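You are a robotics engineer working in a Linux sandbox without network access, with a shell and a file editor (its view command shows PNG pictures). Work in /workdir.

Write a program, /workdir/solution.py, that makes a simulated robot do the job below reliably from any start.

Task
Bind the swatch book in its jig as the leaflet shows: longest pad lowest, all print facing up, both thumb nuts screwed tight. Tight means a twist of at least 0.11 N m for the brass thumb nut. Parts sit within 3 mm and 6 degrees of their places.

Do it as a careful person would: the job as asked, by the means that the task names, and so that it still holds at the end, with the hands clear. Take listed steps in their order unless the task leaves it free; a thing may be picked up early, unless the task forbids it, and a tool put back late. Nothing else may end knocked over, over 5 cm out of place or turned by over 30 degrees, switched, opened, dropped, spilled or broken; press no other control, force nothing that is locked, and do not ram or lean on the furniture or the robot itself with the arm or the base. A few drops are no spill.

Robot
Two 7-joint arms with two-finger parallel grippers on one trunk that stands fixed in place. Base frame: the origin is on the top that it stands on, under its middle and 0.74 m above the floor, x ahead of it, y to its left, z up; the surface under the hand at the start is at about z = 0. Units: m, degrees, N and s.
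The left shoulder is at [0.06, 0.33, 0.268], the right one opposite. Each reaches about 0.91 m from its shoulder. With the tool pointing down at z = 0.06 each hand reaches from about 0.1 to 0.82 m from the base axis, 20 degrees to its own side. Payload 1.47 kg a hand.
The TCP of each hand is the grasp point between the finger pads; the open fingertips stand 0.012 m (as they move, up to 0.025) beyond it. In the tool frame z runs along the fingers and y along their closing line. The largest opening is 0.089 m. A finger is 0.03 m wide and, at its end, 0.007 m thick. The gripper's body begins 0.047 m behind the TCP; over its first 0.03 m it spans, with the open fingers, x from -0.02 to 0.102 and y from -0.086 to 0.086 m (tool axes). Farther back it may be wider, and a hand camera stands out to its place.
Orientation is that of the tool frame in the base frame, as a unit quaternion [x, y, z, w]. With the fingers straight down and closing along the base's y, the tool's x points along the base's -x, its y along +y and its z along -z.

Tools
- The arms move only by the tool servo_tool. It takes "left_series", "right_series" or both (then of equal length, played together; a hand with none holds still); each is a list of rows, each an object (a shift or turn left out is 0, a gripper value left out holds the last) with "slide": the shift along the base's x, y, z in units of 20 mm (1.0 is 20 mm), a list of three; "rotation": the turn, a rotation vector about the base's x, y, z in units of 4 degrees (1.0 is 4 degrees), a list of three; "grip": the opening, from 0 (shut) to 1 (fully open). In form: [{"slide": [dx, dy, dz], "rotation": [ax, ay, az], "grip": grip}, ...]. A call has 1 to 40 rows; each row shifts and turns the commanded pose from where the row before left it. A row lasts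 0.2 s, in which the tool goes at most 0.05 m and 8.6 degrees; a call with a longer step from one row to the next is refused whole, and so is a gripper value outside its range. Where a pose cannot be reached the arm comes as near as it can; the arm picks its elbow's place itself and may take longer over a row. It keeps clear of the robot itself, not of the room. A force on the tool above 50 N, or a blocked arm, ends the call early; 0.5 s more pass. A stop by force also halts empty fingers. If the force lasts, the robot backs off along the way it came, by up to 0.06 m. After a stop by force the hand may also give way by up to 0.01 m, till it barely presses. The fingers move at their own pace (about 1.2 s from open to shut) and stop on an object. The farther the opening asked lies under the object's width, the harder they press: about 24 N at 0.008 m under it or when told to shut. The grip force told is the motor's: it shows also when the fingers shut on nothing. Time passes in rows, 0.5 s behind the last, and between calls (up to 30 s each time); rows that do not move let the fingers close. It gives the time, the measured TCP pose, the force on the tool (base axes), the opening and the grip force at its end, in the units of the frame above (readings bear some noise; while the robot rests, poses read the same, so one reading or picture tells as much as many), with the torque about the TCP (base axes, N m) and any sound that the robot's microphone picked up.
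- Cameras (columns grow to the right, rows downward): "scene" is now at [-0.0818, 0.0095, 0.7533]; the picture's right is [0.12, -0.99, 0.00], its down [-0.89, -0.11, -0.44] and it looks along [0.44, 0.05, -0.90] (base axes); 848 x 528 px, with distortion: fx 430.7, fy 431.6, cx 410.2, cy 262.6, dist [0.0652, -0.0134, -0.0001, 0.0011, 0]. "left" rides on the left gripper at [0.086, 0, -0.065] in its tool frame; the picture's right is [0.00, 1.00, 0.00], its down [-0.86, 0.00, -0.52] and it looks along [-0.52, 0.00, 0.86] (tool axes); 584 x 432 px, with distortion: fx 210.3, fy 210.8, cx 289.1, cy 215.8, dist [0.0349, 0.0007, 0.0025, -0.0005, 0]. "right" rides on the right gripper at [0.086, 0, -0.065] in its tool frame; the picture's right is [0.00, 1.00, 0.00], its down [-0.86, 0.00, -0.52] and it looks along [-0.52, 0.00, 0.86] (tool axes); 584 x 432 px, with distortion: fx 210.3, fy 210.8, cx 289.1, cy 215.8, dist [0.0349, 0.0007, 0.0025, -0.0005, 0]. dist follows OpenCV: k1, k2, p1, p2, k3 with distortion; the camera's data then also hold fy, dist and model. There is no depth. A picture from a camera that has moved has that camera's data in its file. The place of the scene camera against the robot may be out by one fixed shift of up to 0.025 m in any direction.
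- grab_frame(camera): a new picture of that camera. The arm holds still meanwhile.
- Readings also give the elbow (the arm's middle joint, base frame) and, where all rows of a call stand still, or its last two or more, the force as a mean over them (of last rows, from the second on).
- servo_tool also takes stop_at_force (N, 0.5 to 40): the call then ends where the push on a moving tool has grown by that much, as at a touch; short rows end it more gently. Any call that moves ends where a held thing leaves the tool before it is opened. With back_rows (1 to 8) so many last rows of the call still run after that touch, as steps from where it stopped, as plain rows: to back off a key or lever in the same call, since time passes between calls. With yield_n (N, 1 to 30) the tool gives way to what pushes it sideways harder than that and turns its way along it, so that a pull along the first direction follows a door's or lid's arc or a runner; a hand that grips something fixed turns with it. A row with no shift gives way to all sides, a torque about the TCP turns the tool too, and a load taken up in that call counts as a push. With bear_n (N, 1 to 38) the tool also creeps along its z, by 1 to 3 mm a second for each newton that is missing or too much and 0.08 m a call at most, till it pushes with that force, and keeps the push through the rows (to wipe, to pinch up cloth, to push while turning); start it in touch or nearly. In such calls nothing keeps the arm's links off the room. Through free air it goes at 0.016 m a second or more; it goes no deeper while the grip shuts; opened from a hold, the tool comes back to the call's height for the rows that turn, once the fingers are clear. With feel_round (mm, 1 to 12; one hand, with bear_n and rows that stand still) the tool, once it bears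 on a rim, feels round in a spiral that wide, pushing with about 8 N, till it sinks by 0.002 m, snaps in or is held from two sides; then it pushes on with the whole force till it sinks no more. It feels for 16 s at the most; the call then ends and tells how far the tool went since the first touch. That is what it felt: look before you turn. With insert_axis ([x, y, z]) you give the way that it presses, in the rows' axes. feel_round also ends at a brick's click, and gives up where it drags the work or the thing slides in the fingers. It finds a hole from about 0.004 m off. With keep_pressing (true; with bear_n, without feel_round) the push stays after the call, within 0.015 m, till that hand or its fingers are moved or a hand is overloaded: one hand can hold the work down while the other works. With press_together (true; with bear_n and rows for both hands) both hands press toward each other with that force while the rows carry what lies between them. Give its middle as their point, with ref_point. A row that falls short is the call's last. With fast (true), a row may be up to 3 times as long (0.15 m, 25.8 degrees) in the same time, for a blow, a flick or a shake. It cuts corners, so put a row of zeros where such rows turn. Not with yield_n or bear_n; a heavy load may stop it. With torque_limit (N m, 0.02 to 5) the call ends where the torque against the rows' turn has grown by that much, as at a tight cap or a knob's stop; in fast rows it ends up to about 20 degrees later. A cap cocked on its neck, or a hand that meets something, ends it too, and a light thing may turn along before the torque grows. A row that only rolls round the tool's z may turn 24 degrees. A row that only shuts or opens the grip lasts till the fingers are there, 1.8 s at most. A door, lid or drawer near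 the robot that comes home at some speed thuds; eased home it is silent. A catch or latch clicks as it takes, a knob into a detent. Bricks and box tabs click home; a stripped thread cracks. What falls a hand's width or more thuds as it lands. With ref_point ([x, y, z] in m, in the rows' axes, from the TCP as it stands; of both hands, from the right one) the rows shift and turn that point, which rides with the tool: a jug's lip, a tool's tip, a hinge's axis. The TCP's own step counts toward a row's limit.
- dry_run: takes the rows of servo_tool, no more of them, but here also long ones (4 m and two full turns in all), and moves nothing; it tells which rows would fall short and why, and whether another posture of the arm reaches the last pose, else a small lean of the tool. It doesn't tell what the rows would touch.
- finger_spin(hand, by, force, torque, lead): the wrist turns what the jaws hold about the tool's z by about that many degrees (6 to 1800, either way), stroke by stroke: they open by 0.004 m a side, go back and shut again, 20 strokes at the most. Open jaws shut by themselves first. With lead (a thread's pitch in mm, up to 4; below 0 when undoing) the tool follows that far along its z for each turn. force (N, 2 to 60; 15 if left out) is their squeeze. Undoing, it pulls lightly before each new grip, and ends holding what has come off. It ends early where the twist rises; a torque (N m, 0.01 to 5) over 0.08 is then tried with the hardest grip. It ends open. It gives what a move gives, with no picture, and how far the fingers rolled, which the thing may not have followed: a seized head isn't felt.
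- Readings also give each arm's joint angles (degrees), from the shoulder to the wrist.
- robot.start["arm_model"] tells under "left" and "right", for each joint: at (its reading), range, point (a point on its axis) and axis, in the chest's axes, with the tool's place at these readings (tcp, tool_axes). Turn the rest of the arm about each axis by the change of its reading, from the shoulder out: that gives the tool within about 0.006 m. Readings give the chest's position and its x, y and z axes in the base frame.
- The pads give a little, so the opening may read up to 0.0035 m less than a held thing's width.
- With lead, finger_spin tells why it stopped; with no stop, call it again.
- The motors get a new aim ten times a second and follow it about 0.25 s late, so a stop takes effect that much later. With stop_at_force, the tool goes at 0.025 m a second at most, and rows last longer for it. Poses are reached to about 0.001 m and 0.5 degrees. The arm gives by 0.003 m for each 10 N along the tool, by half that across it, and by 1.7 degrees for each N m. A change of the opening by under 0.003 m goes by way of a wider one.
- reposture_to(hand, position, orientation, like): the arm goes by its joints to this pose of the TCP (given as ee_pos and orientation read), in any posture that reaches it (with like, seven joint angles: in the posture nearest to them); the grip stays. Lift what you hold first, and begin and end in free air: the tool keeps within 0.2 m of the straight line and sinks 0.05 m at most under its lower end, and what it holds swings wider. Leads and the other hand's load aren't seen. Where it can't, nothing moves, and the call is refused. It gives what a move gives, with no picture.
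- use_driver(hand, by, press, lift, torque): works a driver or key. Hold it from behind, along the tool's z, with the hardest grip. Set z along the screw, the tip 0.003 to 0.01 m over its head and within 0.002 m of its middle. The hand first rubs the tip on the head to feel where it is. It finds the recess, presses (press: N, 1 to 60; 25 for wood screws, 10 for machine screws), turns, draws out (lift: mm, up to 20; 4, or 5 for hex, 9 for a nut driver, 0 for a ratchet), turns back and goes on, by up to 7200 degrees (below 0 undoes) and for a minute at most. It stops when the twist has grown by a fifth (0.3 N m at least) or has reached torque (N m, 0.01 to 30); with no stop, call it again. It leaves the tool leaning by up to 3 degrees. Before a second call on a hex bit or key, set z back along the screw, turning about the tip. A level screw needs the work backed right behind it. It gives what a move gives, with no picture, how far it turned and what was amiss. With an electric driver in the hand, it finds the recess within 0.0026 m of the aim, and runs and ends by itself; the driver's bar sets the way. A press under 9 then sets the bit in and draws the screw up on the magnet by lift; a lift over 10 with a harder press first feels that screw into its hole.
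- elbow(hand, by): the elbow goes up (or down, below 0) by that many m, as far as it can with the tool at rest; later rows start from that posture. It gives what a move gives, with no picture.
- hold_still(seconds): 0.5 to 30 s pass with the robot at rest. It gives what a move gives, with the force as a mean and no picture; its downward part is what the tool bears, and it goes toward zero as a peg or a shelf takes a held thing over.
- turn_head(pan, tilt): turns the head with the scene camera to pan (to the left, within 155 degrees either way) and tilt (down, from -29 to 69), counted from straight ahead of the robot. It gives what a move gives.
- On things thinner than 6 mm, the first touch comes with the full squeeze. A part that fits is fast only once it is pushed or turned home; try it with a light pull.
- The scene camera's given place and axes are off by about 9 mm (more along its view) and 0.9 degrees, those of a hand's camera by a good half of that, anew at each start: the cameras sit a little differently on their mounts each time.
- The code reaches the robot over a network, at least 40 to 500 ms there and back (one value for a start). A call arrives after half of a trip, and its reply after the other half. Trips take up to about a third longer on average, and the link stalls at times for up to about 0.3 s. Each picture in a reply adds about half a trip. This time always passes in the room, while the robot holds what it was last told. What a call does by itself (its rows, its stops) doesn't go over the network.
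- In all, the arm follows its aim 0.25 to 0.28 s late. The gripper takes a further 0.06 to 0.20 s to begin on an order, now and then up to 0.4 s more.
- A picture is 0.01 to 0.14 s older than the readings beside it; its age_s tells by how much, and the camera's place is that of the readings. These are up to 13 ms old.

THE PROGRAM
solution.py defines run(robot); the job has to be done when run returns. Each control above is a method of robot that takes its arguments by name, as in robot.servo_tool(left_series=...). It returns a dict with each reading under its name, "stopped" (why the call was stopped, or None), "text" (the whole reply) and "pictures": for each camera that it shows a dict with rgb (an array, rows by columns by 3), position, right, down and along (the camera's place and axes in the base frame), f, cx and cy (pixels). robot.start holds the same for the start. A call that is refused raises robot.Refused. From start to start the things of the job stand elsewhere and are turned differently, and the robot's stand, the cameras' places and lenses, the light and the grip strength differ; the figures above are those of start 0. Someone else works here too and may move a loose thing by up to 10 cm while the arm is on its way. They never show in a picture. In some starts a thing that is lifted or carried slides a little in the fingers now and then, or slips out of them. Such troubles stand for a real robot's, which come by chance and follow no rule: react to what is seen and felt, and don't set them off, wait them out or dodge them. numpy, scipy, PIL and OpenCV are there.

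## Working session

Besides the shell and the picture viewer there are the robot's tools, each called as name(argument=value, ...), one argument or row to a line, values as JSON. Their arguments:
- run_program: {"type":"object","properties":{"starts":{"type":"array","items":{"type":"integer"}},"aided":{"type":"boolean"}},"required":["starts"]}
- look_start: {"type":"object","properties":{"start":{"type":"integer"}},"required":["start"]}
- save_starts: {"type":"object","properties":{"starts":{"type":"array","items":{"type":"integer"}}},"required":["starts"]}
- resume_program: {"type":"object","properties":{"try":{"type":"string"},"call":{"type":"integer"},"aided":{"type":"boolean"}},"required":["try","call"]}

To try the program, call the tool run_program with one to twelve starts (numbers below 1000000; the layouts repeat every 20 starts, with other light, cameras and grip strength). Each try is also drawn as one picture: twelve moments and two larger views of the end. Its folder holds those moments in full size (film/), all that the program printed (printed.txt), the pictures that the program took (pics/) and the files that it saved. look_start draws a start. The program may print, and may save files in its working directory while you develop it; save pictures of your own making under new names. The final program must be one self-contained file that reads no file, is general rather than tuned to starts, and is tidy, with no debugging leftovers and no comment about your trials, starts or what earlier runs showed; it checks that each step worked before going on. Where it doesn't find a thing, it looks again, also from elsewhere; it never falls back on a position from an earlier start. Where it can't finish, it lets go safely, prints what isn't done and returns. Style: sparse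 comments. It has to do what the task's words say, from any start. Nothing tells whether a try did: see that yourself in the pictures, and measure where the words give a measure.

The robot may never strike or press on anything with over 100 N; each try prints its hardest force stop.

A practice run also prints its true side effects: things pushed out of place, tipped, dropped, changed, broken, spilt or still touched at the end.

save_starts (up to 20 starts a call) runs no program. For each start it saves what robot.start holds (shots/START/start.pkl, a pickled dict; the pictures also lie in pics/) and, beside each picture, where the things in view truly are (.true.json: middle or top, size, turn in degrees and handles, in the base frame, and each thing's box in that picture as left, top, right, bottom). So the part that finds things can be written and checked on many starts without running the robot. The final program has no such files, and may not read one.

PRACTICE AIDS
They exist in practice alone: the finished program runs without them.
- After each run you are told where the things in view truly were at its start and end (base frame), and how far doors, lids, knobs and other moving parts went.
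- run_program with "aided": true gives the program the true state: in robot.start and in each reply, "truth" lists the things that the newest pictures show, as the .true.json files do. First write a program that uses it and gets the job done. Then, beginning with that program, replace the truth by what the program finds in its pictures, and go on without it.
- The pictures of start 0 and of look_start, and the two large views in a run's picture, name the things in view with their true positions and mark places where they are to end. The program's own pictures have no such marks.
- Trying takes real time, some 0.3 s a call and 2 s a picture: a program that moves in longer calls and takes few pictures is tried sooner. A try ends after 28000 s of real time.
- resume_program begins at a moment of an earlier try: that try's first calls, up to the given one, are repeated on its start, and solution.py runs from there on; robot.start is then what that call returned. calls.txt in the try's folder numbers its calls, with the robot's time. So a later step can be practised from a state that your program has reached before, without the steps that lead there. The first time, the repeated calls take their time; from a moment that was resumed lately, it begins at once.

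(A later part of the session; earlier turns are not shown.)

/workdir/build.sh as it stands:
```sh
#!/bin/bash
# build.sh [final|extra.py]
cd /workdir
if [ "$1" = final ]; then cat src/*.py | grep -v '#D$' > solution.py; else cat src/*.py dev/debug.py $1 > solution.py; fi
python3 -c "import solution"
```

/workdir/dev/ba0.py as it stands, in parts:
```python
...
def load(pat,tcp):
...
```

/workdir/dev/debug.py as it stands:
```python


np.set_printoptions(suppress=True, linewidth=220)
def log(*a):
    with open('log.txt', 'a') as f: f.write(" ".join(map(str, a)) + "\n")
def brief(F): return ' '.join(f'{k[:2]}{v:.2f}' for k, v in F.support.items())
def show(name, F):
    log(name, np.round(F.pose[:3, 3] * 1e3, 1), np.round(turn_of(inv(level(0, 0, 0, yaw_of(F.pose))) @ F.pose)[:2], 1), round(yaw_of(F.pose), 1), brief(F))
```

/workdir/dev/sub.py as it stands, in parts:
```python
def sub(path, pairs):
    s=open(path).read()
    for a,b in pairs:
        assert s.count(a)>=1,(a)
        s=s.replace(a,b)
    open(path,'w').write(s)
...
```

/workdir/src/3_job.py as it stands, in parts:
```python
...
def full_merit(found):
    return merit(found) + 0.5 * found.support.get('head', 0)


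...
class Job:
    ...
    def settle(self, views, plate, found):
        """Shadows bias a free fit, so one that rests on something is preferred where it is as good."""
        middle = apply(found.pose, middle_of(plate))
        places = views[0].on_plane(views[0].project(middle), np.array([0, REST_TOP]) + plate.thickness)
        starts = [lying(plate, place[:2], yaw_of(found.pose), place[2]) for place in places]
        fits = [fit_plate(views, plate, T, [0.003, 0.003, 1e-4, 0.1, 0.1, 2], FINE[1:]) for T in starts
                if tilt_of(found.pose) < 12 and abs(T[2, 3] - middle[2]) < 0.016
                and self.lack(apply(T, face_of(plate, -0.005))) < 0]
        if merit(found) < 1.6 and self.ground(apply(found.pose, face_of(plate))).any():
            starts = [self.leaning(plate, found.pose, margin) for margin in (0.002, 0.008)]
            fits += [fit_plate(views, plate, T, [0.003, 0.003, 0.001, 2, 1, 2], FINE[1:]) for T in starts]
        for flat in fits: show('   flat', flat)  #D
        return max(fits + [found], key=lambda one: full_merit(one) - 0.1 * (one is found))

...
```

```bash
cd /workdir && cat > /tmp/ev.py <<'E'
import pickle,numpy as np
R=pickle.load(open('/tmp/refit.pkl','rb'))
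def merit(s):
    o=[s.get(g,0) for g in ('side','head','tail')]
    return max(o[0],np.mean(o))+s.get('holes',0)
fm=lambda s:merit(s)+0.5*s.get('head',0)
for w in (0,0.5,1,2):
    bad=[]
    for d,f,n,dist,C in R:
        if not C: continue
        best=max(C,key=lambda c:fm(c[3])+w*c[3].get('holes',0)-0.1*(c[0]!='flat'))
        if abs(best[1]-16.5)>1.5 : bad.append((d,f,n,dist,round(merit(best[3]),2),best[1],best[2],[(c[1],*[round(c[3].get(g,0),2) for g in ('side','head','holes')]) for c in C]))
    print('w',w,len(bad))
    for b in bad: print('  ',b)
E
python3 /tmp/ev.py
```

```text
w 0 24
   ('start56', '053_right.png', 'pink pad', np.float64(0.09), 1.97, np.float64(8.4), np.float64(5.3), [(np.float64(8.4), 0.97, 1.0, 1.0), (np.float64(4.5), 0.98, 1.0, 0.53), (np.float64(16.5), 0.85, 1.0, 0.97)])
   ('start56', '070_right.png', 'pink pad', np.float64(0.16), 1.06, np.float64(26.0), np.float64(40.6), [(np.float64(26.0), 0.68, 0.33, 0.38)])
   ('start56', '141_left.png', 'orange pad', np.float64(0.09), 1.9, np.float64(11.3), np.float64(3.5), [(np.float64(11.3), 0.9, 1.0, 1.0), (np.float64(4.5), 0.98, 0.78, 0.6), (np.float64(16.5), 0.82, 0.83, 1.0)])
   ('start57', '103_left.png', 'orange pad', np.float64(0.09), 1.98, np.float64(10.8), np.float64(2.8), [(np.float64(10.8), 0.98, 0.94, 1.0), (np.float64(4.5), 1.0, 0.83, 0.6), (np.float64(16.5), 0.87, 0.94, 1.0)])
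   ('start57', '231_right.png', 'pink pad', np.float64(0.08), 1.98, np.float64(13.1), np.float64(3.1), [(np.float64(13.1), 0.98, 0.89, 1.0), (np.float64(4.5), 1.0, 0.78, 0.35), (np.float64(16.5), 0.97, 0.39, 1.0)])
   ('start57', '233_right.png', 'pink pad', np.float64(0.14), 1.7, np.float64(5.1), np.float64(2.3), [(np.float64(5.1), 1.0, 1.0, 0.7), (np.float64(4.5), 1.0, 1.0, 0.6), (np.float64(16.5), 0.7, 0.83, 0.88)])
   ('start58', '052_right.png', 'pink pad', np.float64(0.12), 1.68, np.float64(4.5), np.float64(0.0), [(np.float64(12.3), 0.98, 1.0, 0.72), (np.float64(4.5), 0.98, 1.0, 0.7), (np.float64(16.5), 0.63, 1.0, 1.0)])
   ('start58', '133_left.png', 'green pad', np.float64(0.09), 1.95, np.float64(9.9), np.float64(3.5), [(np.float64(9.9), 0.95, 0.78, 1.0), (np.float64(4.5), 0.97, 0.83, 0.6), (np.float64(16.5), 0.8, 0.83, 0.97)])
   ('start58', '142_left.png', 'green pad', np.float64(0.09), 2.0, np.float64(11.7), np.float64(2.3), [(np.float64(11.7), 1.0, 0, 1.0), (np.float64(4.5), 0.79, 0, 0.53), (np.float64(16.5), 0.9, 0, 1.0)])
   ('start58', '278_right.png', 'pink pad', np.float64(0.13), 1.65, np.float64(4.5), np.float64(0.0), [(np.float64(4.6), 0.95, 1.0, 0.75), (np.float64(4.5), 1.0, 1.0, 0.65), (np.float64(16.5), 0.68, 0.94, 0.97)])
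   ('start59', '053_right.png', 'yellow pad', np.float64(0.08), 1.98, np.float64(10.5), np.float64(3.7), [(np.float64(10.5), 0.98, 1.0, 1.0), (np.float64(4.5), 0.98, 1.0, 0.47), (np.float64(16.5), 0.95, 0.78, 1.0)])
   ('start61', '130_left.png', 'green pad', np.float64(0.09), 1.77, np.float64(14.3), np.float64(0.7), [(np.float64(14.3), 0.85, 1.0, 0.93), (np.float64(4.5), 0.92, 0.94, 0.47), (np.float64(16.5), 0.7, 1.0, 0.93)])
   ('start62', '053_right.png', 'yellow pad', np.float64(0.09), 2.0, np.float64(9.9), np.float64(3.6), [(np.float64(9.9), 1.0, 1.0, 1.0), (np.float64(4.5), 0.97, 1.0, 0.57), (np.float64(16.5), 0.78, 1.0, 1.0)])
   ('start62', '053_right.png', 'pink pad', np.float64(0.09), 2.0, np.float64(8.9), np.float64(4.7), [(np.float64(8.9), 1.0, 0.94, 1.0), (np.float64(4.5), 1.0, 1.0, 0.55), (np.float64(16.5), 0.92, 0.83, 1.0)])
   ('start62', '088_left.png', 'orange pad', np.float64(0.08), 1.98, np.float64(11.9), np.float64(3.0), [(np.float64(11.9), 0.98, 0.83, 1.0), (np.float64(4.5), 0.95, 1.0, 0.45), (np.float64(16.5), 0.88, 0.83, 1.0)])
   ('start62', '114_left.png', 'orange pad', np.float64(0.1), 1.9, np.float64(8.5), np.float64(5.4), [(np.float64(8.5), 0.9, 1.0, 1.0), (np.float64(4.5), 0.93, 1.0, 0.6), (np.float64(16.5), 0.7, 1.0, 1.0)])
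   ('start64', '130_left.png', 'orange pad', np.float64(0.11), 1.9, np.float64(9.5), np.float64(4.5), [(np.float64(9.5), 0.9, 0.89, 1.0), (np.float64(4.5), 0.83, 0.94, 0.5), (np.float64(16.5), 0.78, 0.72, 1.0)])
   ('start64', '212_right.png', 'pink pad', np.float64(0.16), 1.77, np.float64(1.4), np.float64(4.3), [(np.float64(1.4), 1.0, 1.0, 0.78), (np.float64(4.5), 1.0, 1.0, 0.55)])
   ('start65', '052_right.png', 'pink pad', np.float64(0.1), 1.98, np.float64(8.4), np.float64(4.7), [(np.float64(8.4), 0.98, 1.0, 1.0), (np.float64(4.5), 1.0, 1.0, 0.5), (np.float64(16.5), 0.93, 0.89, 1.0)])
   ('start65', '114_left.png', 'green pad', np.float64(0.09), 1.9, np.float64(11.4), np.float64(2.8), [(np.float64(11.4), 0.9, 0.83, 1.0), (np.float64(4.5), 0.97, 1.0, 0.55), (np.float64(16.5), 0.68, 0.94, 1.0)])
   ('start65', '124_left.png', 'green pad', np.float64(0.09), 1.86, np.float64(13.3), np.float64(0.5), [(np.float64(13.3), 0.93, 1.0, 0.93), (np.float64(4.5), 0.92, 1.0, 0.45), (np.float64(16.5), 0.77, 0.94, 0.97)])
   ('start65', '168_right.png', 'pink pad', np.float64(0.14), 1.6, np.float64(4.5), np.float64(0.0), [(np.float64(4.4), 0.98, 1.0, 0.65), (np.float64(4.5), 1.0, 1.0, 0.6), (np.float64(16.5), 0.72, 0.72, 0.97)])
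   ('start66', '054_right.png', 'pink pad', np.float64(0.09), 2.0, np.float64(10.2), np.float64(4.0), [(np.float64(10.2), 1.0, 1.0, 1.0), (np.float64(4.5), 1.0, 1.0, 0.38), (np.float64(16.5), 1.0, 0.78, 1.0)])
   ('start67', '116_left.png', 'orange pad', np.float64(0.1), 1.88, np.float64(11.6), np.float64(1.1), [(np.float64(11.6), 1.0, 1.0, 0.88), (np.float64(4.5), 1.0, 1.0, 0.55), (np.float64(16.5), 0.78, 1.0, 0.95)])
w 0.5 21
   ('start56', '053_right.png', 'pink pad', np.float64(0.09), 1.97, np.float64(8.4), np.float64(5.3), [(np.float64(8.4), 0.97, 1.0, 1.0), (np.float64(4.5), 0.98, 1.0, 0.53), (np.float64(16.5), 0.85, 1.0, 0.97)])
   ('start56', '070_right.png', 'pink pad', np.float64(0.16), 1.06, np.float64(26.0), np.float64(40.6), [(np.float64(26.0), 0.68, 0.33, 0.38)])
   ('start56', '141_left.png', 'orange pad', np.float64(0.09), 1.9, np.float64(11.3), np.float64(3.5), [(np.float64(11.3), 0.9, 1.0, 1.0), (np.float64(4.5), 0.98, 0.78, 0.6), (np.float64(16.5), 0.82, 0.83, 1.0)])
   ('start57', '103_left.png', 'orange pad', np.float64(0.09), 1.98, np.float64(10.8), np.float64(2.8), [(np.float64(10.8), 0.98, 0.94, 1.0), (np.float64(4.5), 1.0, 0.83, 0.6), (np.float64(16.5), 0.87, 0.94, 1.0)])
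   ('start57', '231_right.png', 'pink pad', np.float64(0.08), 1.98, np.float64(13.1), np.float64(3.1), [(np.float64(13.1), 0.98, 0.89, 1.0), (np.float64(4.5), 1.0, 0.78, 0.35), (np.float64(16.5), 0.97, 0.39, 1.0)])
   ('start57', '233_right.png', 'pink pad', np.float64(0.14), 1.7, np.float64(5.1), np.float64(2.3), [(np.float64(5.1), 1.0, 1.0, 0.7), (np.float64(4.5), 1.0, 1.0, 0.6), (np.float64(16.5), 0.7, 0.83, 0.88)])
   ('start58', '133_left.png', 'green pad', np.float64(0.09), 1.95, np.float64(9.9), np.float64(3.5), [(np.float64(9.9), 0.95, 0.78, 1.0), (np.float64(4.5), 0.97, 0.83, 0.6), (np.float64(16.5), 0.8, 0.83, 0.97)])
   ('start58', '142_left.png', 'green pad', np.float64(0.09), 2.0, np.float64(11.7), np.float64(2.3), [(np.float64(11.7), 1.0, 0, 1.0), (np.float64(4.5), 0.79, 0, 0.53), (np.float64(16.5), 0.9, 0, 1.0)])
   ('start59', '053_right.png', 'yellow pad', np.float64(0.08), 1.98, np.float64(10.5), np.float64(3.7), [(np.float64(10.5), 0.98, 1.0, 1.0), (np.float64(4.5), 0.98, 1.0, 0.47), (np.float64(16.5), 0.95, 0.78, 1.0)])
   ('start61', '130_left.png', 'green pad', np.float64(0.09), 1.77, np.float64(14.3), np.float64(0.7), [(np.float64(14.3), 0.85, 1.0, 0.93), (np.float64(4.5), 0.92, 0.94, 0.47), (np.float64(16.5), 0.7, 1.0, 0.93)])
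   ('start62', '053_right.png', 'yellow pad', np.float64(0.09), 2.0, np.float64(9.9), np.float64(3.6), [(np.float64(9.9), 1.0, 1.0, 1.0), (np.float64(4.5), 0.97, 1.0, 0.57), (np.float64(16.5), 0.78, 1.0, 1.0)])
   ('start62', '053_right.png', 'pink pad', np.float64(0.09), 2.0, np.float64(8.9), np.float64(4.7), [(np.float64(8.9), 1.0, 0.94, 1.0), (np.float64(4.5), 1.0, 1.0, 0.55), (np.float64(16.5), 0.92, 0.83, 1.0)])
   ('start62', '088_left.png', 'orange pad', np.float64(0.08), 1.98, np.float64(11.9), np.float64(3.0), [(np.float64(11.9), 0.98, 0.83, 1.0), (np.float64(4.5), 0.95, 1.0, 0.45), (np.float64(16.5), 0.88, 0.83, 1.0)])
   ('start62', '114_left.png', 'orange pad', np.float64(0.1), 1.9, np.float64(8.5), np.float64(5.4), [(np.float64(8.5), 0.9, 1.0, 1.0), (np.float64(4.5), 0.93, 1.0, 0.6), (np.float64(16.5), 0.7, 1.0, 1.0)])
   ('start64', '130_left.png', 'orange pad', np.float64(0.11), 1.9, np.float64(9.5), np.float64(4.5), [(np.float64(9.5), 0.9, 0.89, 1.0), (np.float64(4.5), 0.83, 0.94, 0.5), (np.float64(16.5), 0.78, 0.72, 1.0)])
   ('start64', '212_right.png', 'pink pad', np.float64(0.16), 1.77, np.float64(1.4), np.float64(4.3), [(np.float64(1.4), 1.0, 1.0, 0.78), (np.float64(4.5), 1.0, 1.0, 0.55)])
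   ('start65', '052_right.png', 'pink pad', np.float64(0.1), 1.98, np.float64(8.4), np.float64(4.7), [(np.float64(8.4), 0.98, 1.0, 1.0), (np.float64(4.5), 1.0, 1.0, 0.5), (np.float64(16.5), 0.93, 0.89, 1.0)])
   ('start65', '114_left.png', 'green pad', np.float64(0.09), 1.9, np.float64(11.4), np.float64(2.8), [(np.float64(11.4), 0.9, 0.83, 1.0), (np.float64(4.5), 0.97, 1.0, 0.55), (np.float64(16.5), 0.68, 0.94, 1.0)])
   ('start65', '124_left.png', 'green pad', np.float64(0.09), 1.86, np.float64(13.3), np.float64(0.5), [(np.float64(13.3), 0.93, 1.0, 0.93), (np.float64(4.5), 0.92, 1.0, 0.45), (np.float64(16.5), 0.77, 0.94, 0.97)])
   ('start66', '054_right.png', 'pink pad', np.float64(0.09), 2.0, np.float64(10.2), np.float64(4.0), [(np.float64(10.2), 1.0, 1.0, 1.0), (np.float64(4.5), 1.0, 1.0, 0.38), (np.float64(16.5), 1.0, 0.78, 1.0)])
   ('start67', '116_left.png', 'orange pad', np.float64(0.1), 1.88, np.float64(11.6), np.float64(1.1), [(np.float64(11.6), 1.0, 1.0, 0.88), (np.float64(4.5), 1.0, 1.0, 0.55), (np.float64(16.5), 0.78, 1.0, 0.95)])
w 1 18
   ('start56', '053_right.png', 'pink pad', np.float64(0.09), 1.97, np.float64(8.4), np.float64(5.3), [(np.float64(8.4), 0.97, 1.0, 1.0), (np.float64(4.5), 0.98, 1.0, 0.53), (np.float64(16.5), 0.85, 1.0, 0.97)])
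   ('start56', '070_right.png', 'pink pad', np.float64(0.16), 1.06, np.float64(26.0), np.float64(40.6), [(np.float64(26.0), 0.68, 0.33, 0.38)])
   ('start56', '141_left.png', 'orange pad', np.float64(0.09), 1.9, np.float64(11.3), np.float64(3.5), [(np.float64(11.3), 0.9, 1.0, 1.0), (np.float64(4.5), 0.98, 0.78, 0.6), (np.float64(16.5), 0.82, 0.83, 1.0)])
   ('start57', '103_left.png', 'orange pad', np.float64(0.09), 1.98, np.float64(10.8), np.float64(2.8), [(np.float64(10.8), 0.98, 0.94, 1.0), (np.float64(4.5), 1.0, 0.83, 0.6), (np.float64(16.5), 0.87, 0.94, 1.0)])
   ('start57', '231_right.png', 'pink pad', np.float64(0.08), 1.98, np.float64(13.1), np.float64(3.1), [(np.float64(13.1), 0.98, 0.89, 1.0), (np.float64(4.5), 1.0, 0.78, 0.35), (np.float64(16.5), 0.97, 0.39, 1.0)])
   ('start58', '133_left.png', 'green pad', np.float64(0.09), 1.95, np.float64(9.9), np.float64(3.5), [(np.float64(9.9), 0.95, 0.78, 1.0), (np.float64(4.5), 0.97, 0.83, 0.6), (np.float64(16.5), 0.8, 0.83, 0.97)])
   ('start58', '142_left.png', 'green pad', np.float64(0.09), 2.0, np.float64(11.7), np.float64(2.3), [(np.float64(11.7), 1.0, 0, 1.0), (np.float64(4.5), 0.79, 0, 0.53), (np.float64(16.5), 0.9, 0, 1.0)])
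   ('start59', '053_right.png', 'yellow pad', np.float64(0.08), 1.98, np.float64(10.5), np.float64(3.7), [(np.float64(10.5), 0.98, 1.0, 1.0), (np.float64(4.5), 0.98, 1.0, 0.47), (np.float64(16.5), 0.95, 0.78, 1.0)])
   ('start61', '130_left.png', 'green pad', np.float64(0.09), 1.77, np.float64(14.3), np.float64(0.7), [(np.float64(14.3), 0.85, 1.0, 0.93), (np.float64(4.5), 0.92, 0.94, 0.47), (np.float64(16.5), 0.7, 1.0, 0.93)])
   ('start62', '053_right.png', 'yellow pad', np.float64(0.09), 2.0, np.float64(9.9), np.float64(3.6), [(np.float64(9.9), 1.0, 1.0, 1.0), (np.float64(4.5), 0.97, 1.0, 0.57), (np.float64(16.5), 0.78, 1.0, 1.0)])
   ('start62', '053_right.png', 'pink pad', np.float64(0.09), 2.0, np.float64(8.9), np.float64(4.7), [(np.float64(8.9), 1.0, 0.94, 1.0), (np.float64(4.5), 1.0, 1.0, 0.55), (np.float64(16.5), 0.92, 0.83, 1.0)])
   ('start62', '088_left.png', 'orange pad', np.float64(0.08), 1.98, np.float64(11.9), np.float64(3.0), [(np.float64(11.9), 0.98, 0.83, 1.0), (np.float64(4.5), 0.95, 1.0, 0.45), (np.float64(16.5), 0.88, 0.83, 1.0)])
   ('start62', '114_left.png', 'orange pad', np.float64(0.1), 1.9, np.float64(8.5), np.float64(5.4), [(np.float64(8.5), 0.9, 1.0, 1.0), (np.float64(4.5), 0.93, 1.0, 0.6), (np.float64(16.5), 0.7, 1.0, 1.0)])
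   ('start64', '130_left.png', 'orange pad', np.float64(0.11), 1.9, np.float64(9.5), np.float64(4.5), [(np.float64(9.5), 0.9, 0.89, 1.0), (np.float64(4.5), 0.83, 0.94, 0.5), (np.float64(16.5), 0.78, 0.72, 1.0)])
   ('start64', '212_right.png', 'pink pad', np.float64(0.16), 1.77, np.float64(1.4), np.float64(4.3), [(np.float64(1.4), 1.0, 1.0, 0.78), (np.float64(4.5), 1.0, 1.0, 0.55)])
   ('start65', '052_right.png', 'pink pad', np.float64(0.1), 1.98, np.float64(8.4), np.float64(4.7), [(np.float64(8.4), 0.98, 1.0, 1.0), (np.float64(4.5), 1.0, 1.0, 0.5), (np.float64(16.5), 0.93, 0.89, 1.0)])
   ('start65', '114_left.png', 'green pad', np.float64(0.09), 1.9, np.float64(11.4), np.float64(2.8), [(np.float64(11.4), 0.9, 0.83, 1.0), (np.float64(4.5), 0.97, 1.0, 0.55), (np.float64(16.5), 0.68, 0.94, 1.0)])
   ('start66', '054_right.png', 'pink pad', np.float64(0.09), 2.0, np.float64(10.2), np.float64(4.0), [(np.float64(10.2), 1.0, 1.0, 1.0), (np.float64(4.5), 1.0, 1.0, 0.38), (np.float64(16.5), 1.0, 0.78, 1.0)])
w 2 20
   ('start56', '053_right.png', 'pink pad', np.float64(0.09), 1.97, np.float64(8.4), np.float64(5.3), [(np.float64(8.4), 0.97, 1.0, 1.0), (np.float64(4.5), 0.98, 1.0, 0.53), (np.float64(16.5), 0.85, 1.0, 0.97)])
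   ('start56', '070_right.png', 'pink pad', np.float64(0.16), 1.06, np.float64(26.0), np.float64(40.6), [(np.float64(26.0), 0.68, 0.33, 0.38)])
   ('start56', '141_left.png', 'orange pad', np.float64(0.09), 1.9, np.float64(11.3), np.float64(3.5), [(np.float64(11.3), 0.9, 1.0, 1.0), (np.float64(4.5), 0.98, 0.78, 0.6), (np.float64(16.5), 0.82, 0.83, 1.0)])
   ('start57', '103_left.png', 'orange pad', np.float64(0.09), 1.98, np.float64(10.8), np.float64(2.8), [(np.float64(10.8), 0.98, 0.94, 1.0), (np.float64(4.5), 1.0, 0.83, 0.6), (np.float64(16.5), 0.87, 0.94, 1.0)])
   ('start57', '231_right.png', 'pink pad', np.float64(0.08), 1.98, np.float64(13.1), np.float64(3.1), [(np.float64(13.1), 0.98, 0.89, 1.0), (np.float64(4.5), 1.0, 0.78, 0.35), (np.float64(16.5), 0.97, 0.39, 1.0)])
   ('start58', '133_left.png', 'green pad', np.float64(0.09), 1.95, np.float64(9.9), np.float64(3.5), [(np.float64(9.9), 0.95, 0.78, 1.0), (np.float64(4.5), 0.97, 0.83, 0.6), (np.float64(16.5), 0.8, 0.83, 0.97)])
   ('start58', '142_left.png', 'green pad', np.float64(0.09), 2.0, np.float64(11.7), np.float64(2.3), [(np.float64(11.7), 1.0, 0, 1.0), (np.float64(4.5), 0.79, 0, 0.53), (np.float64(16.5), 0.9, 0, 1.0)])
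   ('start58', '175_left.png', 'orange pad', np.float64(0.08), 1.88, np.float64(14.2), np.float64(2.6), [(np.float64(14.2), 0.88, 1.0, 1.0), (np.float64(4.5), 0.7, 1.0, 0.6), (np.float64(16.5), 0.9, 1.0, 0.95)])
   ('start59', '053_right.png', 'yellow pad', np.float64(0.08), 1.98, np.float64(10.5), np.float64(3.7), [(np.float64(10.5), 0.98, 1.0, 1.0), (np.float64(4.5), 0.98, 1.0, 0.47), (np.float64(16.5), 0.95, 0.78, 1.0)])
   ('start61', '130_left.png', 'green pad', np.float64(0.09), 1.77, np.float64(14.3), np.float64(0.7), [(np.float64(14.3), 0.85, 1.0, 0.93), (np.float64(4.5), 0.92, 0.94, 0.47), (np.float64(16.5), 0.7, 1.0, 0.93)])
   ('start62', '053_right.png', 'yellow pad', np.float64(0.09), 2.0, np.float64(9.9), np.float64(3.6), [(np.float64(9.9), 1.0, 1.0, 1.0), (np.float64(4.5), 0.97, 1.0, 0.57), (np.float64(16.5), 0.78, 1.0, 1.0)])
   ('start62', '053_right.png', 'pink pad', np.float64(0.09), 2.0, np.float64(8.9), np.float64(4.7), [(np.float64(8.9), 1.0, 0.94, 1.0), (np.float64(4.5), 1.0, 1.0, 0.55), (np.float64(16.5), 0.92, 0.83, 1.0)])
   ('start62', '088_left.png', 'orange pad', np.float64(0.08), 1.98, np.float64(11.9), np.float64(3.0), [(np.float64(11.9), 0.98, 0.83, 1.0), (np.float64(4.5), 0.95, 1.0, 0.45), (np.float64(16.5), 0.88, 0.83, 1.0)])
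   ('start62', '114_left.png', 'orange pad', np.float64(0.1), 1.9, np.float64(8.5), np.float64(5.4), [(np.float64(8.5), 0.9, 1.0, 1.0), (np.float64(4.5), 0.93, 1.0, 0.6), (np.float64(16.5), 0.7, 1.0, 1.0)])
   ('start64', '087_left.png', 'green pad', np.float64(0.16), 1.51, np.float64(13.8), np.float64(0.5), [(np.float64(13.8), 0.58, 0.89, 0.93), (np.float64(4.5), 0.98, 0.83, 0.28), (np.float64(16.5), 0.62, 1.0, 0.85)])
   ('start64', '130_left.png', 'orange pad', np.float64(0.11), 1.9, np.float64(9.5), np.float64(4.5), [(np.float64(9.5), 0.9, 0.89, 1.0), (np.float64(4.5), 0.83, 0.94, 0.5), (np.float64(16.5), 0.78, 0.72, 1.0)])
   ('start64', '212_right.png', 'pink pad', np.float64(0.16), 1.77, np.float64(1.4), np.float64(4.3), [(np.float64(1.4), 1.0, 1.0, 0.78), (np.float64(4.5), 1.0, 1.0, 0.55)])
   ('start65', '052_right.png', 'pink pad', np.float64(0.1), 1.98, np.float64(8.4), np.float64(4.7), [(np.float64(8.4), 0.98, 1.0, 1.0), (np.float64(4.5), 1.0, 1.0, 0.5), (np.float64(16.5), 0.93, 0.89, 1.0)])
   ('start65', '114_left.png', 'green pad', np.float64(0.09), 1.9, np.float64(11.4), np.float64(2.8), [(np.float64(11.4), 0.9, 0.83, 1.0), (np.float64(4.5), 0.97, 1.0, 0.55), (np.float64(16.5), 0.68, 0.94, 1.0)])
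   ('start66', '054_right.png', 'pink pad', np.float64(0.09), 2.0, np.float64(10.2), np.float64(4.0), [(np.float64(10.2), 1.0, 1.0, 1.0), (np.float64(4.5), 1.0, 1.0, 0.38), (np.float64(16.5), 1.0, 0.78, 1.0)])
```

```bash
cd /workdir && python3 - <<'E'
import sys; sys.path.insert(0,'dev')
from sub import *
sub('src/3_job.py',[("""        \"\"\"Shadows bias a free fit, so one that rests on something is preferred where it is as good.\"\"\"
""","""        \"\"\"Shadows bias a free fit, so one that rests on something is preferred; the holes tell the height best.\"\"\"
"""),
("""key=lambda one: full_merit(one) - 0.1 * (one is found))""","""key=lambda one: full_merit(one) + one.support.get('holes', 0) - 0.1 * (one is found))""")])
E
./build.sh && awk 'length>120 && !/#D$/' src/*.py
```

```text
(no output)
```

run_program(
  starts=[58,60,78,80,85,86],
)

```text
start 58: the program ran to its end; ended at 932 s after 406 calls; force stops 0; side effects: none; picture: runs/058_start58/film.png
truly, at the start (base frame, m): purple card pad middle [0.254, -0.351, 0.014], turned -88.0 degrees; blue card pad middle [0.369, 0.304, 0.014], turned -86.0 degrees; green card pad middle [0.189, 0.29, 0.014], turned -86.0 degrees; yellow card pad middle [0.344, -0.348, 0.014], turned -88.0 degrees; orange card pad middle [0.279, 0.297, 0.014], turned -86.0 degrees; pink card pad middle [0.164, -0.355, 0.014], turned -88.0 degrees; front cover middle [0.437, -0.044, 0.014], turned -58.0 degrees; brass thumb nut middle [0.189, -0.051, 0.007], turned 110.0 degrees; brass thumb nut middle [0.55, 0.178, 0.007], turned 166.0 degrees; cover rest middle [0.437, -0.044, 0.006], turned -58.0 degrees; back cover middle [0.31, -0.03, 0.028], turned -90.0 degrees; card rest middle [0.279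, 0.297, 0.006], turned -86.0 degrees; leaflet middle [0.647, -0.12, 0.133], turned -93.0 degrees; card rest middle [0.254, -0.351, 0.006], turned -88.0 degrees; cover board carton middle [0.7, 0.41, 0.045], turned -88.0 degrees
truly, at the end (base frame, m): purple card pad middle [0.31, -0.027, 0.013], turned -90.0 degrees; blue card pad middle [0.31, -0.017, 0.018], turned -90.0 degrees; green card pad middle [0.31, -0.008, 0.022], turned -90.0 degrees; yellow card pad middle [0.31, 0.001, 0.027], turned -90.0 degrees; orange card pad middle [0.309, 0.011, 0.031], turned -90.0 degrees; pink card pad middle [0.309, 0.02, 0.036], turned -90.0 degrees; front cover middle [0.309, 0.03, 0.039], turned -90.0 degrees; brass thumb nut middle [0.291, 0.059, 0.047], turned -179.0 degrees; brass thumb nut middle [0.329, 0.059, 0.047], turned 24.0 degrees; card rest middle [0.254, -0.351, 0.006], turned -88.0 degrees
Setback: the green pad slipped out of the fingers
Setback: the yellow pad slipped out of the fingers
The swatch book is bound and both thumb nuts are tight.

start 60: the program ran to its end; ended at 866 s after 334 calls; force stops 0; side effects: none; picture: runs/058_start60/film.png
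truly, at the start (base frame, m): purple card pad middle [0.244, -0.213, 0.014], turned -71.0 degrees; blue card pad middle [0.421, 0.391, 0.014], turned -99.0 degrees; green card pad middle [0.244, 0.421, 0.014], turned -99.0 degrees; yellow card pad middle [0.329, -0.184, 0.014], turned -71.0 degrees; orange card pad middle [0.332, 0.406, 0.014], turned -99.0 degrees; pink card pad middle [0.159, -0.243, 0.014], turned -71.0 degrees; front cover middle [0.428, 0.129, 0.014], turned -90.0 degrees; brass thumb nut middle [0.304, 0.303, 0.007], turned -125.0 degrees; brass thumb nut middle [0.464, -0.026, 0.007], turned -40.0 degrees; card rest middle [0.332, 0.406, 0.006], turned -99.0 degrees; leaflet middle [0.663, 0.054, 0.133], turned -87.0 degrees; cover rest middle [0.428, 0.129, 0.006], turned -90.0 degrees; cover board carton middle [0.7, 0.51, 0.045], turned -88.0 degrees; back cover middle [0.31, 0.07, 0.028], turned -90.0 degrees
truly, at the end (base frame, m): purple card pad middle [0.31, 0.073, 0.013], turned -90.0 degrees; blue card pad middle [0.31, 0.082, 0.018], turned -90.0 degrees; green card pad middle [0.31, 0.092, 0.022], turned -90.0 degrees; yellow card pad middle [0.309, 0.101, 0.027], turned -90.0 degrees; orange card pad middle [0.309, 0.111, 0.031], turned -90.0 degrees; pink card pad middle [0.309, 0.12, 0.036], turned -91.0 degrees; front cover middle [0.309, 0.13, 0.039], turned -91.0 degrees; brass thumb nut middle [0.329, 0.159, 0.047], turned -112.0 degrees; brass thumb nut middle [0.291, 0.159, 0.047], turned -73.0 degrees; card rest middle [0.332, 0.406, 0.006], turned -99.0 degrees
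The swatch book is bound and both thumb nuts are tight.

start 78: the program ran to its end; ended at 948 s after 391 calls; force stops 0; side effects: none; picture: runs/058_start78/film.png
truly, at the start (base frame, m): purple card pad middle [0.254, -0.351, 0.014], turned -88.0 degrees; blue card pad middle [0.369, 0.304, 0.014], turned -86.0 degrees; green card pad middle [0.189, 0.29, 0.014], turned -86.0 degrees; yellow card pad middle [0.344, -0.348, 0.014], turned -88.0 degrees; orange card pad middle [0.279, 0.297, 0.014], turned -86.0 degrees; pink card pad middle [0.164, -0.355, 0.014], turned -88.0 degrees; front cover middle [0.437, -0.044, 0.014], turned -58.0 degrees; brass thumb nut middle [0.189, -0.051, 0.007], turned 110.0 degrees; brass thumb nut middle [0.549, 0.178, 0.007], turned 166.0 degrees; leaflet middle [0.647, -0.119, 0.133], turned -93.0 degrees; cover rest middle [0.437, -0.044, 0.006], turned -58.0 degrees; back cover middle [0.31, -0.03, 0.028], turned -90.0 degrees; card rest middle [0.279, 0.297, 0.006], turned -86.0 degrees; card rest middle [0.254, -0.351, 0.006], turned -88.0 degrees; cover board carton middle [0.7, 0.41, 0.045], turned -88.0 degrees
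truly, at the end (base frame, m): purple card pad middle [0.311, -0.027, 0.013], turned -90.0 degrees; blue card pad middle [0.31, -0.017, 0.018], turned -90.0 degrees; green card pad middle [0.31, -0.007, 0.022], turned -90.0 degrees; yellow card pad middle [0.31, 0.002, 0.027], turned -90.0 degrees; orange card pad middle [0.31, 0.011, 0.031], turned -90.0 degrees; pink card pad middle [0.31, 0.021, 0.036], turned -90.0 degrees; front cover middle [0.31, 0.03, 0.039], turned -90.0 degrees; brass thumb nut middle [0.33, 0.059, 0.047], turned 179.0 degrees; brass thumb nut middle [0.292, 0.059, 0.047], turned 118.0 degrees; card rest middle [0.255, -0.352, 0.006], turned -88.0 degrees
Setback: the thumb nut slipped out of the fingers
The swatch book is bound and both thumb nuts are tight.

start 80: the program ran to its end; ended at 834 s after 372 calls; force stops 0; side effects: none; picture: runs/058_start80/film.png
truly, at the start (base frame, m): purple card pad middle [0.244, -0.213, 0.014], turned -71.0 degrees; blue card pad middle [0.421, 0.391, 0.014], turned -99.0 degrees; green card pad middle [0.243, 0.421, 0.014], turned -99.0 degrees; yellow card pad middle [0.329, -0.184, 0.014], turned -71.0 degrees; orange card pad middle [0.332, 0.406, 0.014], turned -99.0 degrees; pink card pad middle [0.159, -0.243, 0.014], turned -71.0 degrees; front cover middle [0.428, 0.13, 0.014], turned -90.0 degrees; brass thumb nut middle [0.304, 0.303, 0.007], turned -125.0 degrees; brass thumb nut middle [0.464, -0.026, 0.007], turned -40.0 degrees; card rest middle [0.332, 0.406, 0.006], turned -99.0 degrees; back cover middle [0.31, 0.07, 0.028], turned -90.0 degrees; cover board carton middle [0.7, 0.51, 0.045], turned -88.0 degrees; cover rest middle [0.428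, 0.13, 0.006], turned -90.0 degrees; leaflet middle [0.663, 0.054, 0.133], turned -87.0 degrees; card rest middle [0.244, -0.213, 0.006], turned -71.0 degrees
truly, at the end (base frame, m): purple card pad middle [0.31, 0.073, 0.013], turned -90.0 degrees; blue card pad middle [0.31, 0.082, 0.018], turned -90.0 degrees; green card pad middle [0.31, 0.092, 0.022], turned -90.0 degrees; yellow card pad middle [0.31, 0.101, 0.027], turned -90.0 degrees; orange card pad middle [0.31, 0.111, 0.031], turned -90.0 degrees; pink card pad middle [0.31, 0.12, 0.036], turned -90.0 degrees; front cover middle [0.309, 0.13, 0.039], turned -90.0 degrees; brass thumb nut middle [0.328, 0.159, 0.047], turned -64.0 degrees; brass thumb nut middle [0.29, 0.159, 0.047], turned -95.0 degrees; card rest middle [0.332, 0.406, 0.006], turned -99.0 degrees
Setback: the pink pad slipped out of the fingers
Setback: the front cover slipped out of the fingers
The swatch book is bound and both thumb nuts are tight.

start 85: the program ran to its end; ended at 890 s after 333 calls; force stops 0; side effects: none; picture: runs/058_start85/film.png
truly, at the start (base frame, m): purple card pad middle [0.451, -0.236, 0.014], turned -94.0 degrees; blue card pad middle [0.374, 0.371, 0.014], turned -78.0 degrees; green card pad middle [0.198, 0.334, 0.014], turned -78.0 degrees; yellow card pad middle [0.541, -0.242, 0.014], turned -94.0 degrees; orange card pad middle [0.286, 0.352, 0.014], turned -78.0 degrees; pink card pad middle [0.361, -0.23, 0.014], turned -94.0 degrees; front cover middle [0.468, 0.022, 0.014], turned -97.0 degrees; brass thumb nut middle [0.328, -0.13, 0.007], turned 130.0 degrees; brass thumb nut middle [0.38, -0.042, 0.007], turned 151.0 degrees; card rest middle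 [0.286, 0.352, 0.006], turned -78.0 degrees; leaflet middle [0.645, 0.106, 0.133], turned -96.0 degrees; card rest middle [0.451, -0.236, 0.006], turned -94.0 degrees; cover rest middle [0.468, 0.022, 0.006], turned -97.0 degrees; back cover middle [0.31, 0.07, 0.028], turned -90.0 degrees; cover board carton middle [0.7, 0.51, 0.045], turned -88.0 degrees
truly, at the end (base frame, m): purple card pad middle [0.309, 0.073, 0.013], turned -90.0 degrees; blue card pad middle [0.309, 0.083, 0.018], turned -90.0 degrees; green card pad middle [0.31, 0.092, 0.022], turned -90.0 degrees; yellow card pad middle [0.309, 0.101, 0.027], turned -90.0 degrees; orange card pad middle [0.309, 0.111, 0.031], turned -90.0 degrees; pink card pad middle [0.31, 0.12, 0.036], turned -90.0 degrees; front cover middle [0.309, 0.13, 0.039], turned -90.0 degrees; brass thumb nut middle [0.328, 0.159, 0.047], turned -164.0 degrees; brass thumb nut middle [0.29, 0.159, 0.047], turned 37.0 degrees; card rest middle [0.286, 0.353, 0.006], turned -78.0 degrees
The swatch book is bound and both thumb nuts are tight.

start 86: the program ran to its end; ended at 845 s after 341 calls; force stops 0; side effects: none; picture: runs/058_start86/film.png
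truly, at the start (base frame, m): purple card pad middle [0.315, -0.461, 0.014], turned -77.0 degrees; blue card pad middle [0.333, 0.181, 0.014], turned -76.0 degrees; green card pad middle [0.159, 0.136, 0.014], turned -76.0 degrees; yellow card pad middle [0.403, -0.441, 0.014], turned -77.0 degrees; orange card pad middle [0.246, 0.159, 0.014], turned -76.0 degrees; pink card pad middle [0.227, -0.481, 0.014], turned -77.0 degrees; front cover middle [0.421, -0.138, 0.014], turned -103.0 degrees; brass thumb nut middle [0.233, -0.038, 0.007], turned 166.0 degrees; brass thumb nut middle [0.181, -0.217, 0.007], turned -143.0 degrees; card rest middle [0.315, -0.461, 0.006], turned -77.0 degrees; cover rest middle [0.421, -0.138, 0.006], turned -103.0 degrees; binding post carton middle [0.68, -0.56, 0.025], turned -95.0 degrees; leaflet middle [0.633, -0.231, 0.133], turned -98.0 degrees; back cover middle [0.31, -0.13, 0.028], turned -90.0 degrees; card rest middle [0.246, 0.159, 0.006], turned -76.0 degrees
truly, at the end (base frame, m): purple card pad middle [0.31, -0.126, 0.013], turned -90.0 degrees; blue card pad middle [0.311, -0.118, 0.018], turned -90.0 degrees; green card pad middle [0.311, -0.108, 0.022], turned -90.0 degrees; yellow card pad middle [0.311, -0.098, 0.027], turned -90.0 degrees; orange card pad middle [0.311, -0.088, 0.031], turned -90.0 degrees; pink card pad middle [0.311, -0.079, 0.036], turned -90.0 degrees; front cover middle [0.311, -0.07, 0.039], turned -90.0 degrees; brass thumb nut middle [0.292, -0.041, 0.047], turned -39.0 degrees; brass thumb nut middle [0.33, -0.041, 0.047], turned -169.0 degrees; card rest middle [0.315, -0.461, 0.006], turned -77.0 degrees
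Setback: the thumb nut has moved
The swatch book is bound and both thumb nuts are tight.
```

```bash
cd /workdir && for d in runs/058_*; do echo == $d; grep -E "SETBACK|slide|push|dragged|free |hover2" $d/log.txt | cut -c1-130; done
```

```text
== runs/058_start58
  free True [] 0.135
  slide orange pad [0.279 0.296 0.016] [0.086 0.007]
  dragged 0 [ 0.086  0.005 -0.   ] [-1.5  0.4  4.9]
  free True [] 0.135
  slide green pad [0.189 0.289 0.016] [0.088 0.007]
  dragged 25 [0.089 0.006 0.001] [-1.4 -0.3  7.6]
SETBACK the green pad slipped out of the fingers
  hover2 [298.8  79.2  58.1] [ -0.3 -12.8] 87.0 he0.92 ho0.93 si0.83
SETBACK the yellow pad slipped out of the fingers
  hover2 [297.2  54.8  51.7] [-0.4 -9.9] 88.6 he0.94 ho0.99 si0.82
  free True [] 0.107
  slide pink pad [ 0.164 -0.356  0.016] [0.1   0.003]
  dragged 25 [0.1   0.003 0.002] [-0.4 -0.3  3.6]
== runs/058_start60
  hover2 [ 145.6 -206.7   14.4] [ 0.9 -0.4] 108.4 he0.81 ho1.00 si0.88
  free True [] 0.131
  slide pink pad [ 0.158 -0.243  0.014] [0.089 0.03 ]
  dragged 25 [0.088 0.029 0.004] [-4.  -0.6  8.1]
== runs/058_start78
  hover2 [195.1 219.   18. ] [ 4.8 -0.1] -85.4 he0.42 ho0.51 si0.98
  free True [] 0.137
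  slide orange pad [0.28  0.297 0.017] [0.085 0.007]
  dragged 0 [ 0.084  0.006 -0.   ] [-3.   0.3  7.1]
  hover2 [195.2 218.5  17.6] [4.9 0.2] -85.5 he0.33 ho0.57 si0.98
  free True [] 0.137
  slide green pad [0.19  0.285 0.018] [0.087 0.007]
  dragged 25 [0.088 0.006 0.   ] [-1.9 -0.4  4.5]
  free True [] 0.107
  slide pink pad [ 0.164 -0.354  0.016] [0.1   0.003]
  dragged 25 [0.099 0.003 0.002] [-1.6  0.6  4.2]
SETBACK the thumb nut slipped out of the fingers
== runs/058_start80
  free True [] 0.13
  slide pink pad [ 0.158 -0.244  0.016] [0.089 0.03 ]
  dragged 25 [0.092 0.028 0.002] [0.5 0.9 6. ]
SETBACK the pink pad slipped out of the fingers
  hover2 [254.5 -95.4   6.9] [-0.7  9.2] 109.7 he0.89 ho1.00 si1.00
SETBACK the front cover slipped out of the fingers
  hover2 [352.  159.7  24.2] [51.1  0. ] 90.2 he0.94 ho0.84 si0.99 ta0.94
  free False [] 0.354
  push front cover [0.336 0.065 0.039] [0.037 0.103]
  dragged 0 [ 0.037  0.103 -0.001] [ 0.7  0.5 -0.1]
  hover2 [362.4 174.1  17.9] [34.1 -0.4] 89.8 he0.92 ho0.96 si0.85 ta1.00
  free False [] 0.354
  push front cover [0.362 0.082 0.012] [0.   0.11]
  dragged 0 [0.001 0.11  0.001] [ 0.2 -0.8  2.5]
  hover2 [382.4 234.4   7.5] [9.4 1.8] 78.7 he0.50 ho0.85 si0.93 ta1.00
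== runs/058_start85
  free True [] 0.137
  slide orange pad [0.286 0.353 0.017] [0.08  0.017]
  dragged 0 [ 0.079  0.017 -0.   ] [-2.7 -1.1  7.9]
  free True [] 0.137
  slide orange pad [0.356 0.368 0.017] [0.01  0.002]
  dragged 0 [ 0.01   0.002 -0.   ] [-1.2 -1.1  4.9]
  free True [] 0.137
  slide green pad [0.197 0.334 0.016] [0.082 0.017]
  dragged 25 [0.082 0.016 0.001] [-1.7 -0.7  4.7]
== runs/058_start86
SETBACK the thumb nut has moved
```

View /workdir/runs/058_start58/film.png

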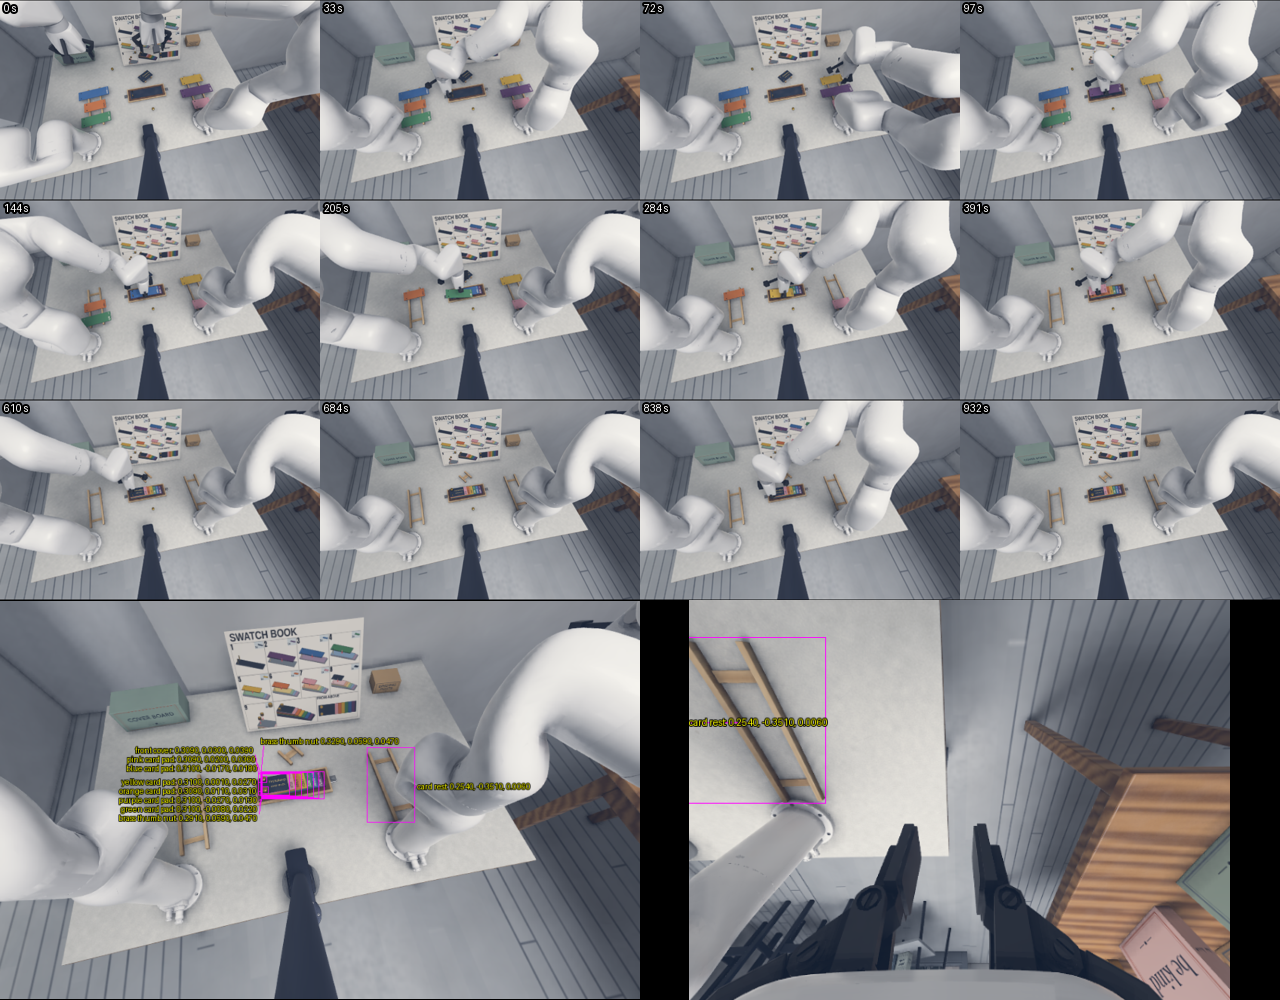

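```bash
cd /workdir && rm -rf src_v7 && cp -r src src_v7 && ./build.sh final && grep -nE "log\(|show\(|#D|brief\(|open\(|truth" solution.py; awk 'length>120' solution.py; wc -l solution.py; python3 -m pyflakes solution.py 2>&1 | head; python3 - <<'E'
import ast,re,collections
s=open('/workdir/solution.py').read()
t=ast.parse(s)
names=[n.name for n in ast.walk(t) if isinstance(n,(ast.FunctionDef,ast.ClassDef))]
names+=[x.id for n in t.body if isinstance(n,ast.Assign) for tg in n.targets for x in ast.walk(tg) if isinstance(x,ast.Name)]
names+=list({n.attr for n in ast.walk(t) if isinstance(n,ast.Attribute) and isinstance(n.ctx,ast.Store)})
for n in names:
    if len(re.findall(r'\b'+n+r'\b',s))<2: print('unused',n)
E
grep -n "#" solution.py; cp solution.py dev/final_b.py
```

```text
1606 solution.py
python3.13: No module named pyflakes
12:# A plate's frame lies on its top face midway between the holes; x points to the near end.
28:# A nut's frame lies in its middle; z points to its closed top.
174:# Points of a model, where their edges lie in the picture, the outward normals there, and whether each was found.
215:        if group == 'tail' and 'pad' in plate.name:  # the print runs too close to that edge
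281:# support: for each group of edges, the share that lies where the fitted model has it.
330:# score: 1 for a whole thing of the right size, less for a piece of one.
352:                pictured = ramp(centre[0], 0.52, 0.6)  # so far ahead it is more likely a drawing in the leaflet
639:NEAREST = 0.22  # closer to its base, an arm may run out of elbow travel on its way down
642:PITCH, THREAD_LENGTH = 0.8, 4.6  # mm
643:SNUG, TIGHT = 0.14, 0.18  # N m
644:# The jig's parts in the back cover's frame: from x, to x, half width, height.
646:BITE, GIVE = 0.006, 0.0025  # how far the fingertips go below a plate's top, and may press on what is under it
647:TAPER = 0.16  # how much thicker a finger gets, for its length
648:CLOSING = (WIDTH, 0.066, 0.073)  # openings that the fingers pass as they close on a plate
773:    # Getting about and finding things
852:    # The jig
920:    # Pads and cover
1339:    # Thumb nuts
1530:        # From here on the nut may have caught, and lifting it would take the book along.
```

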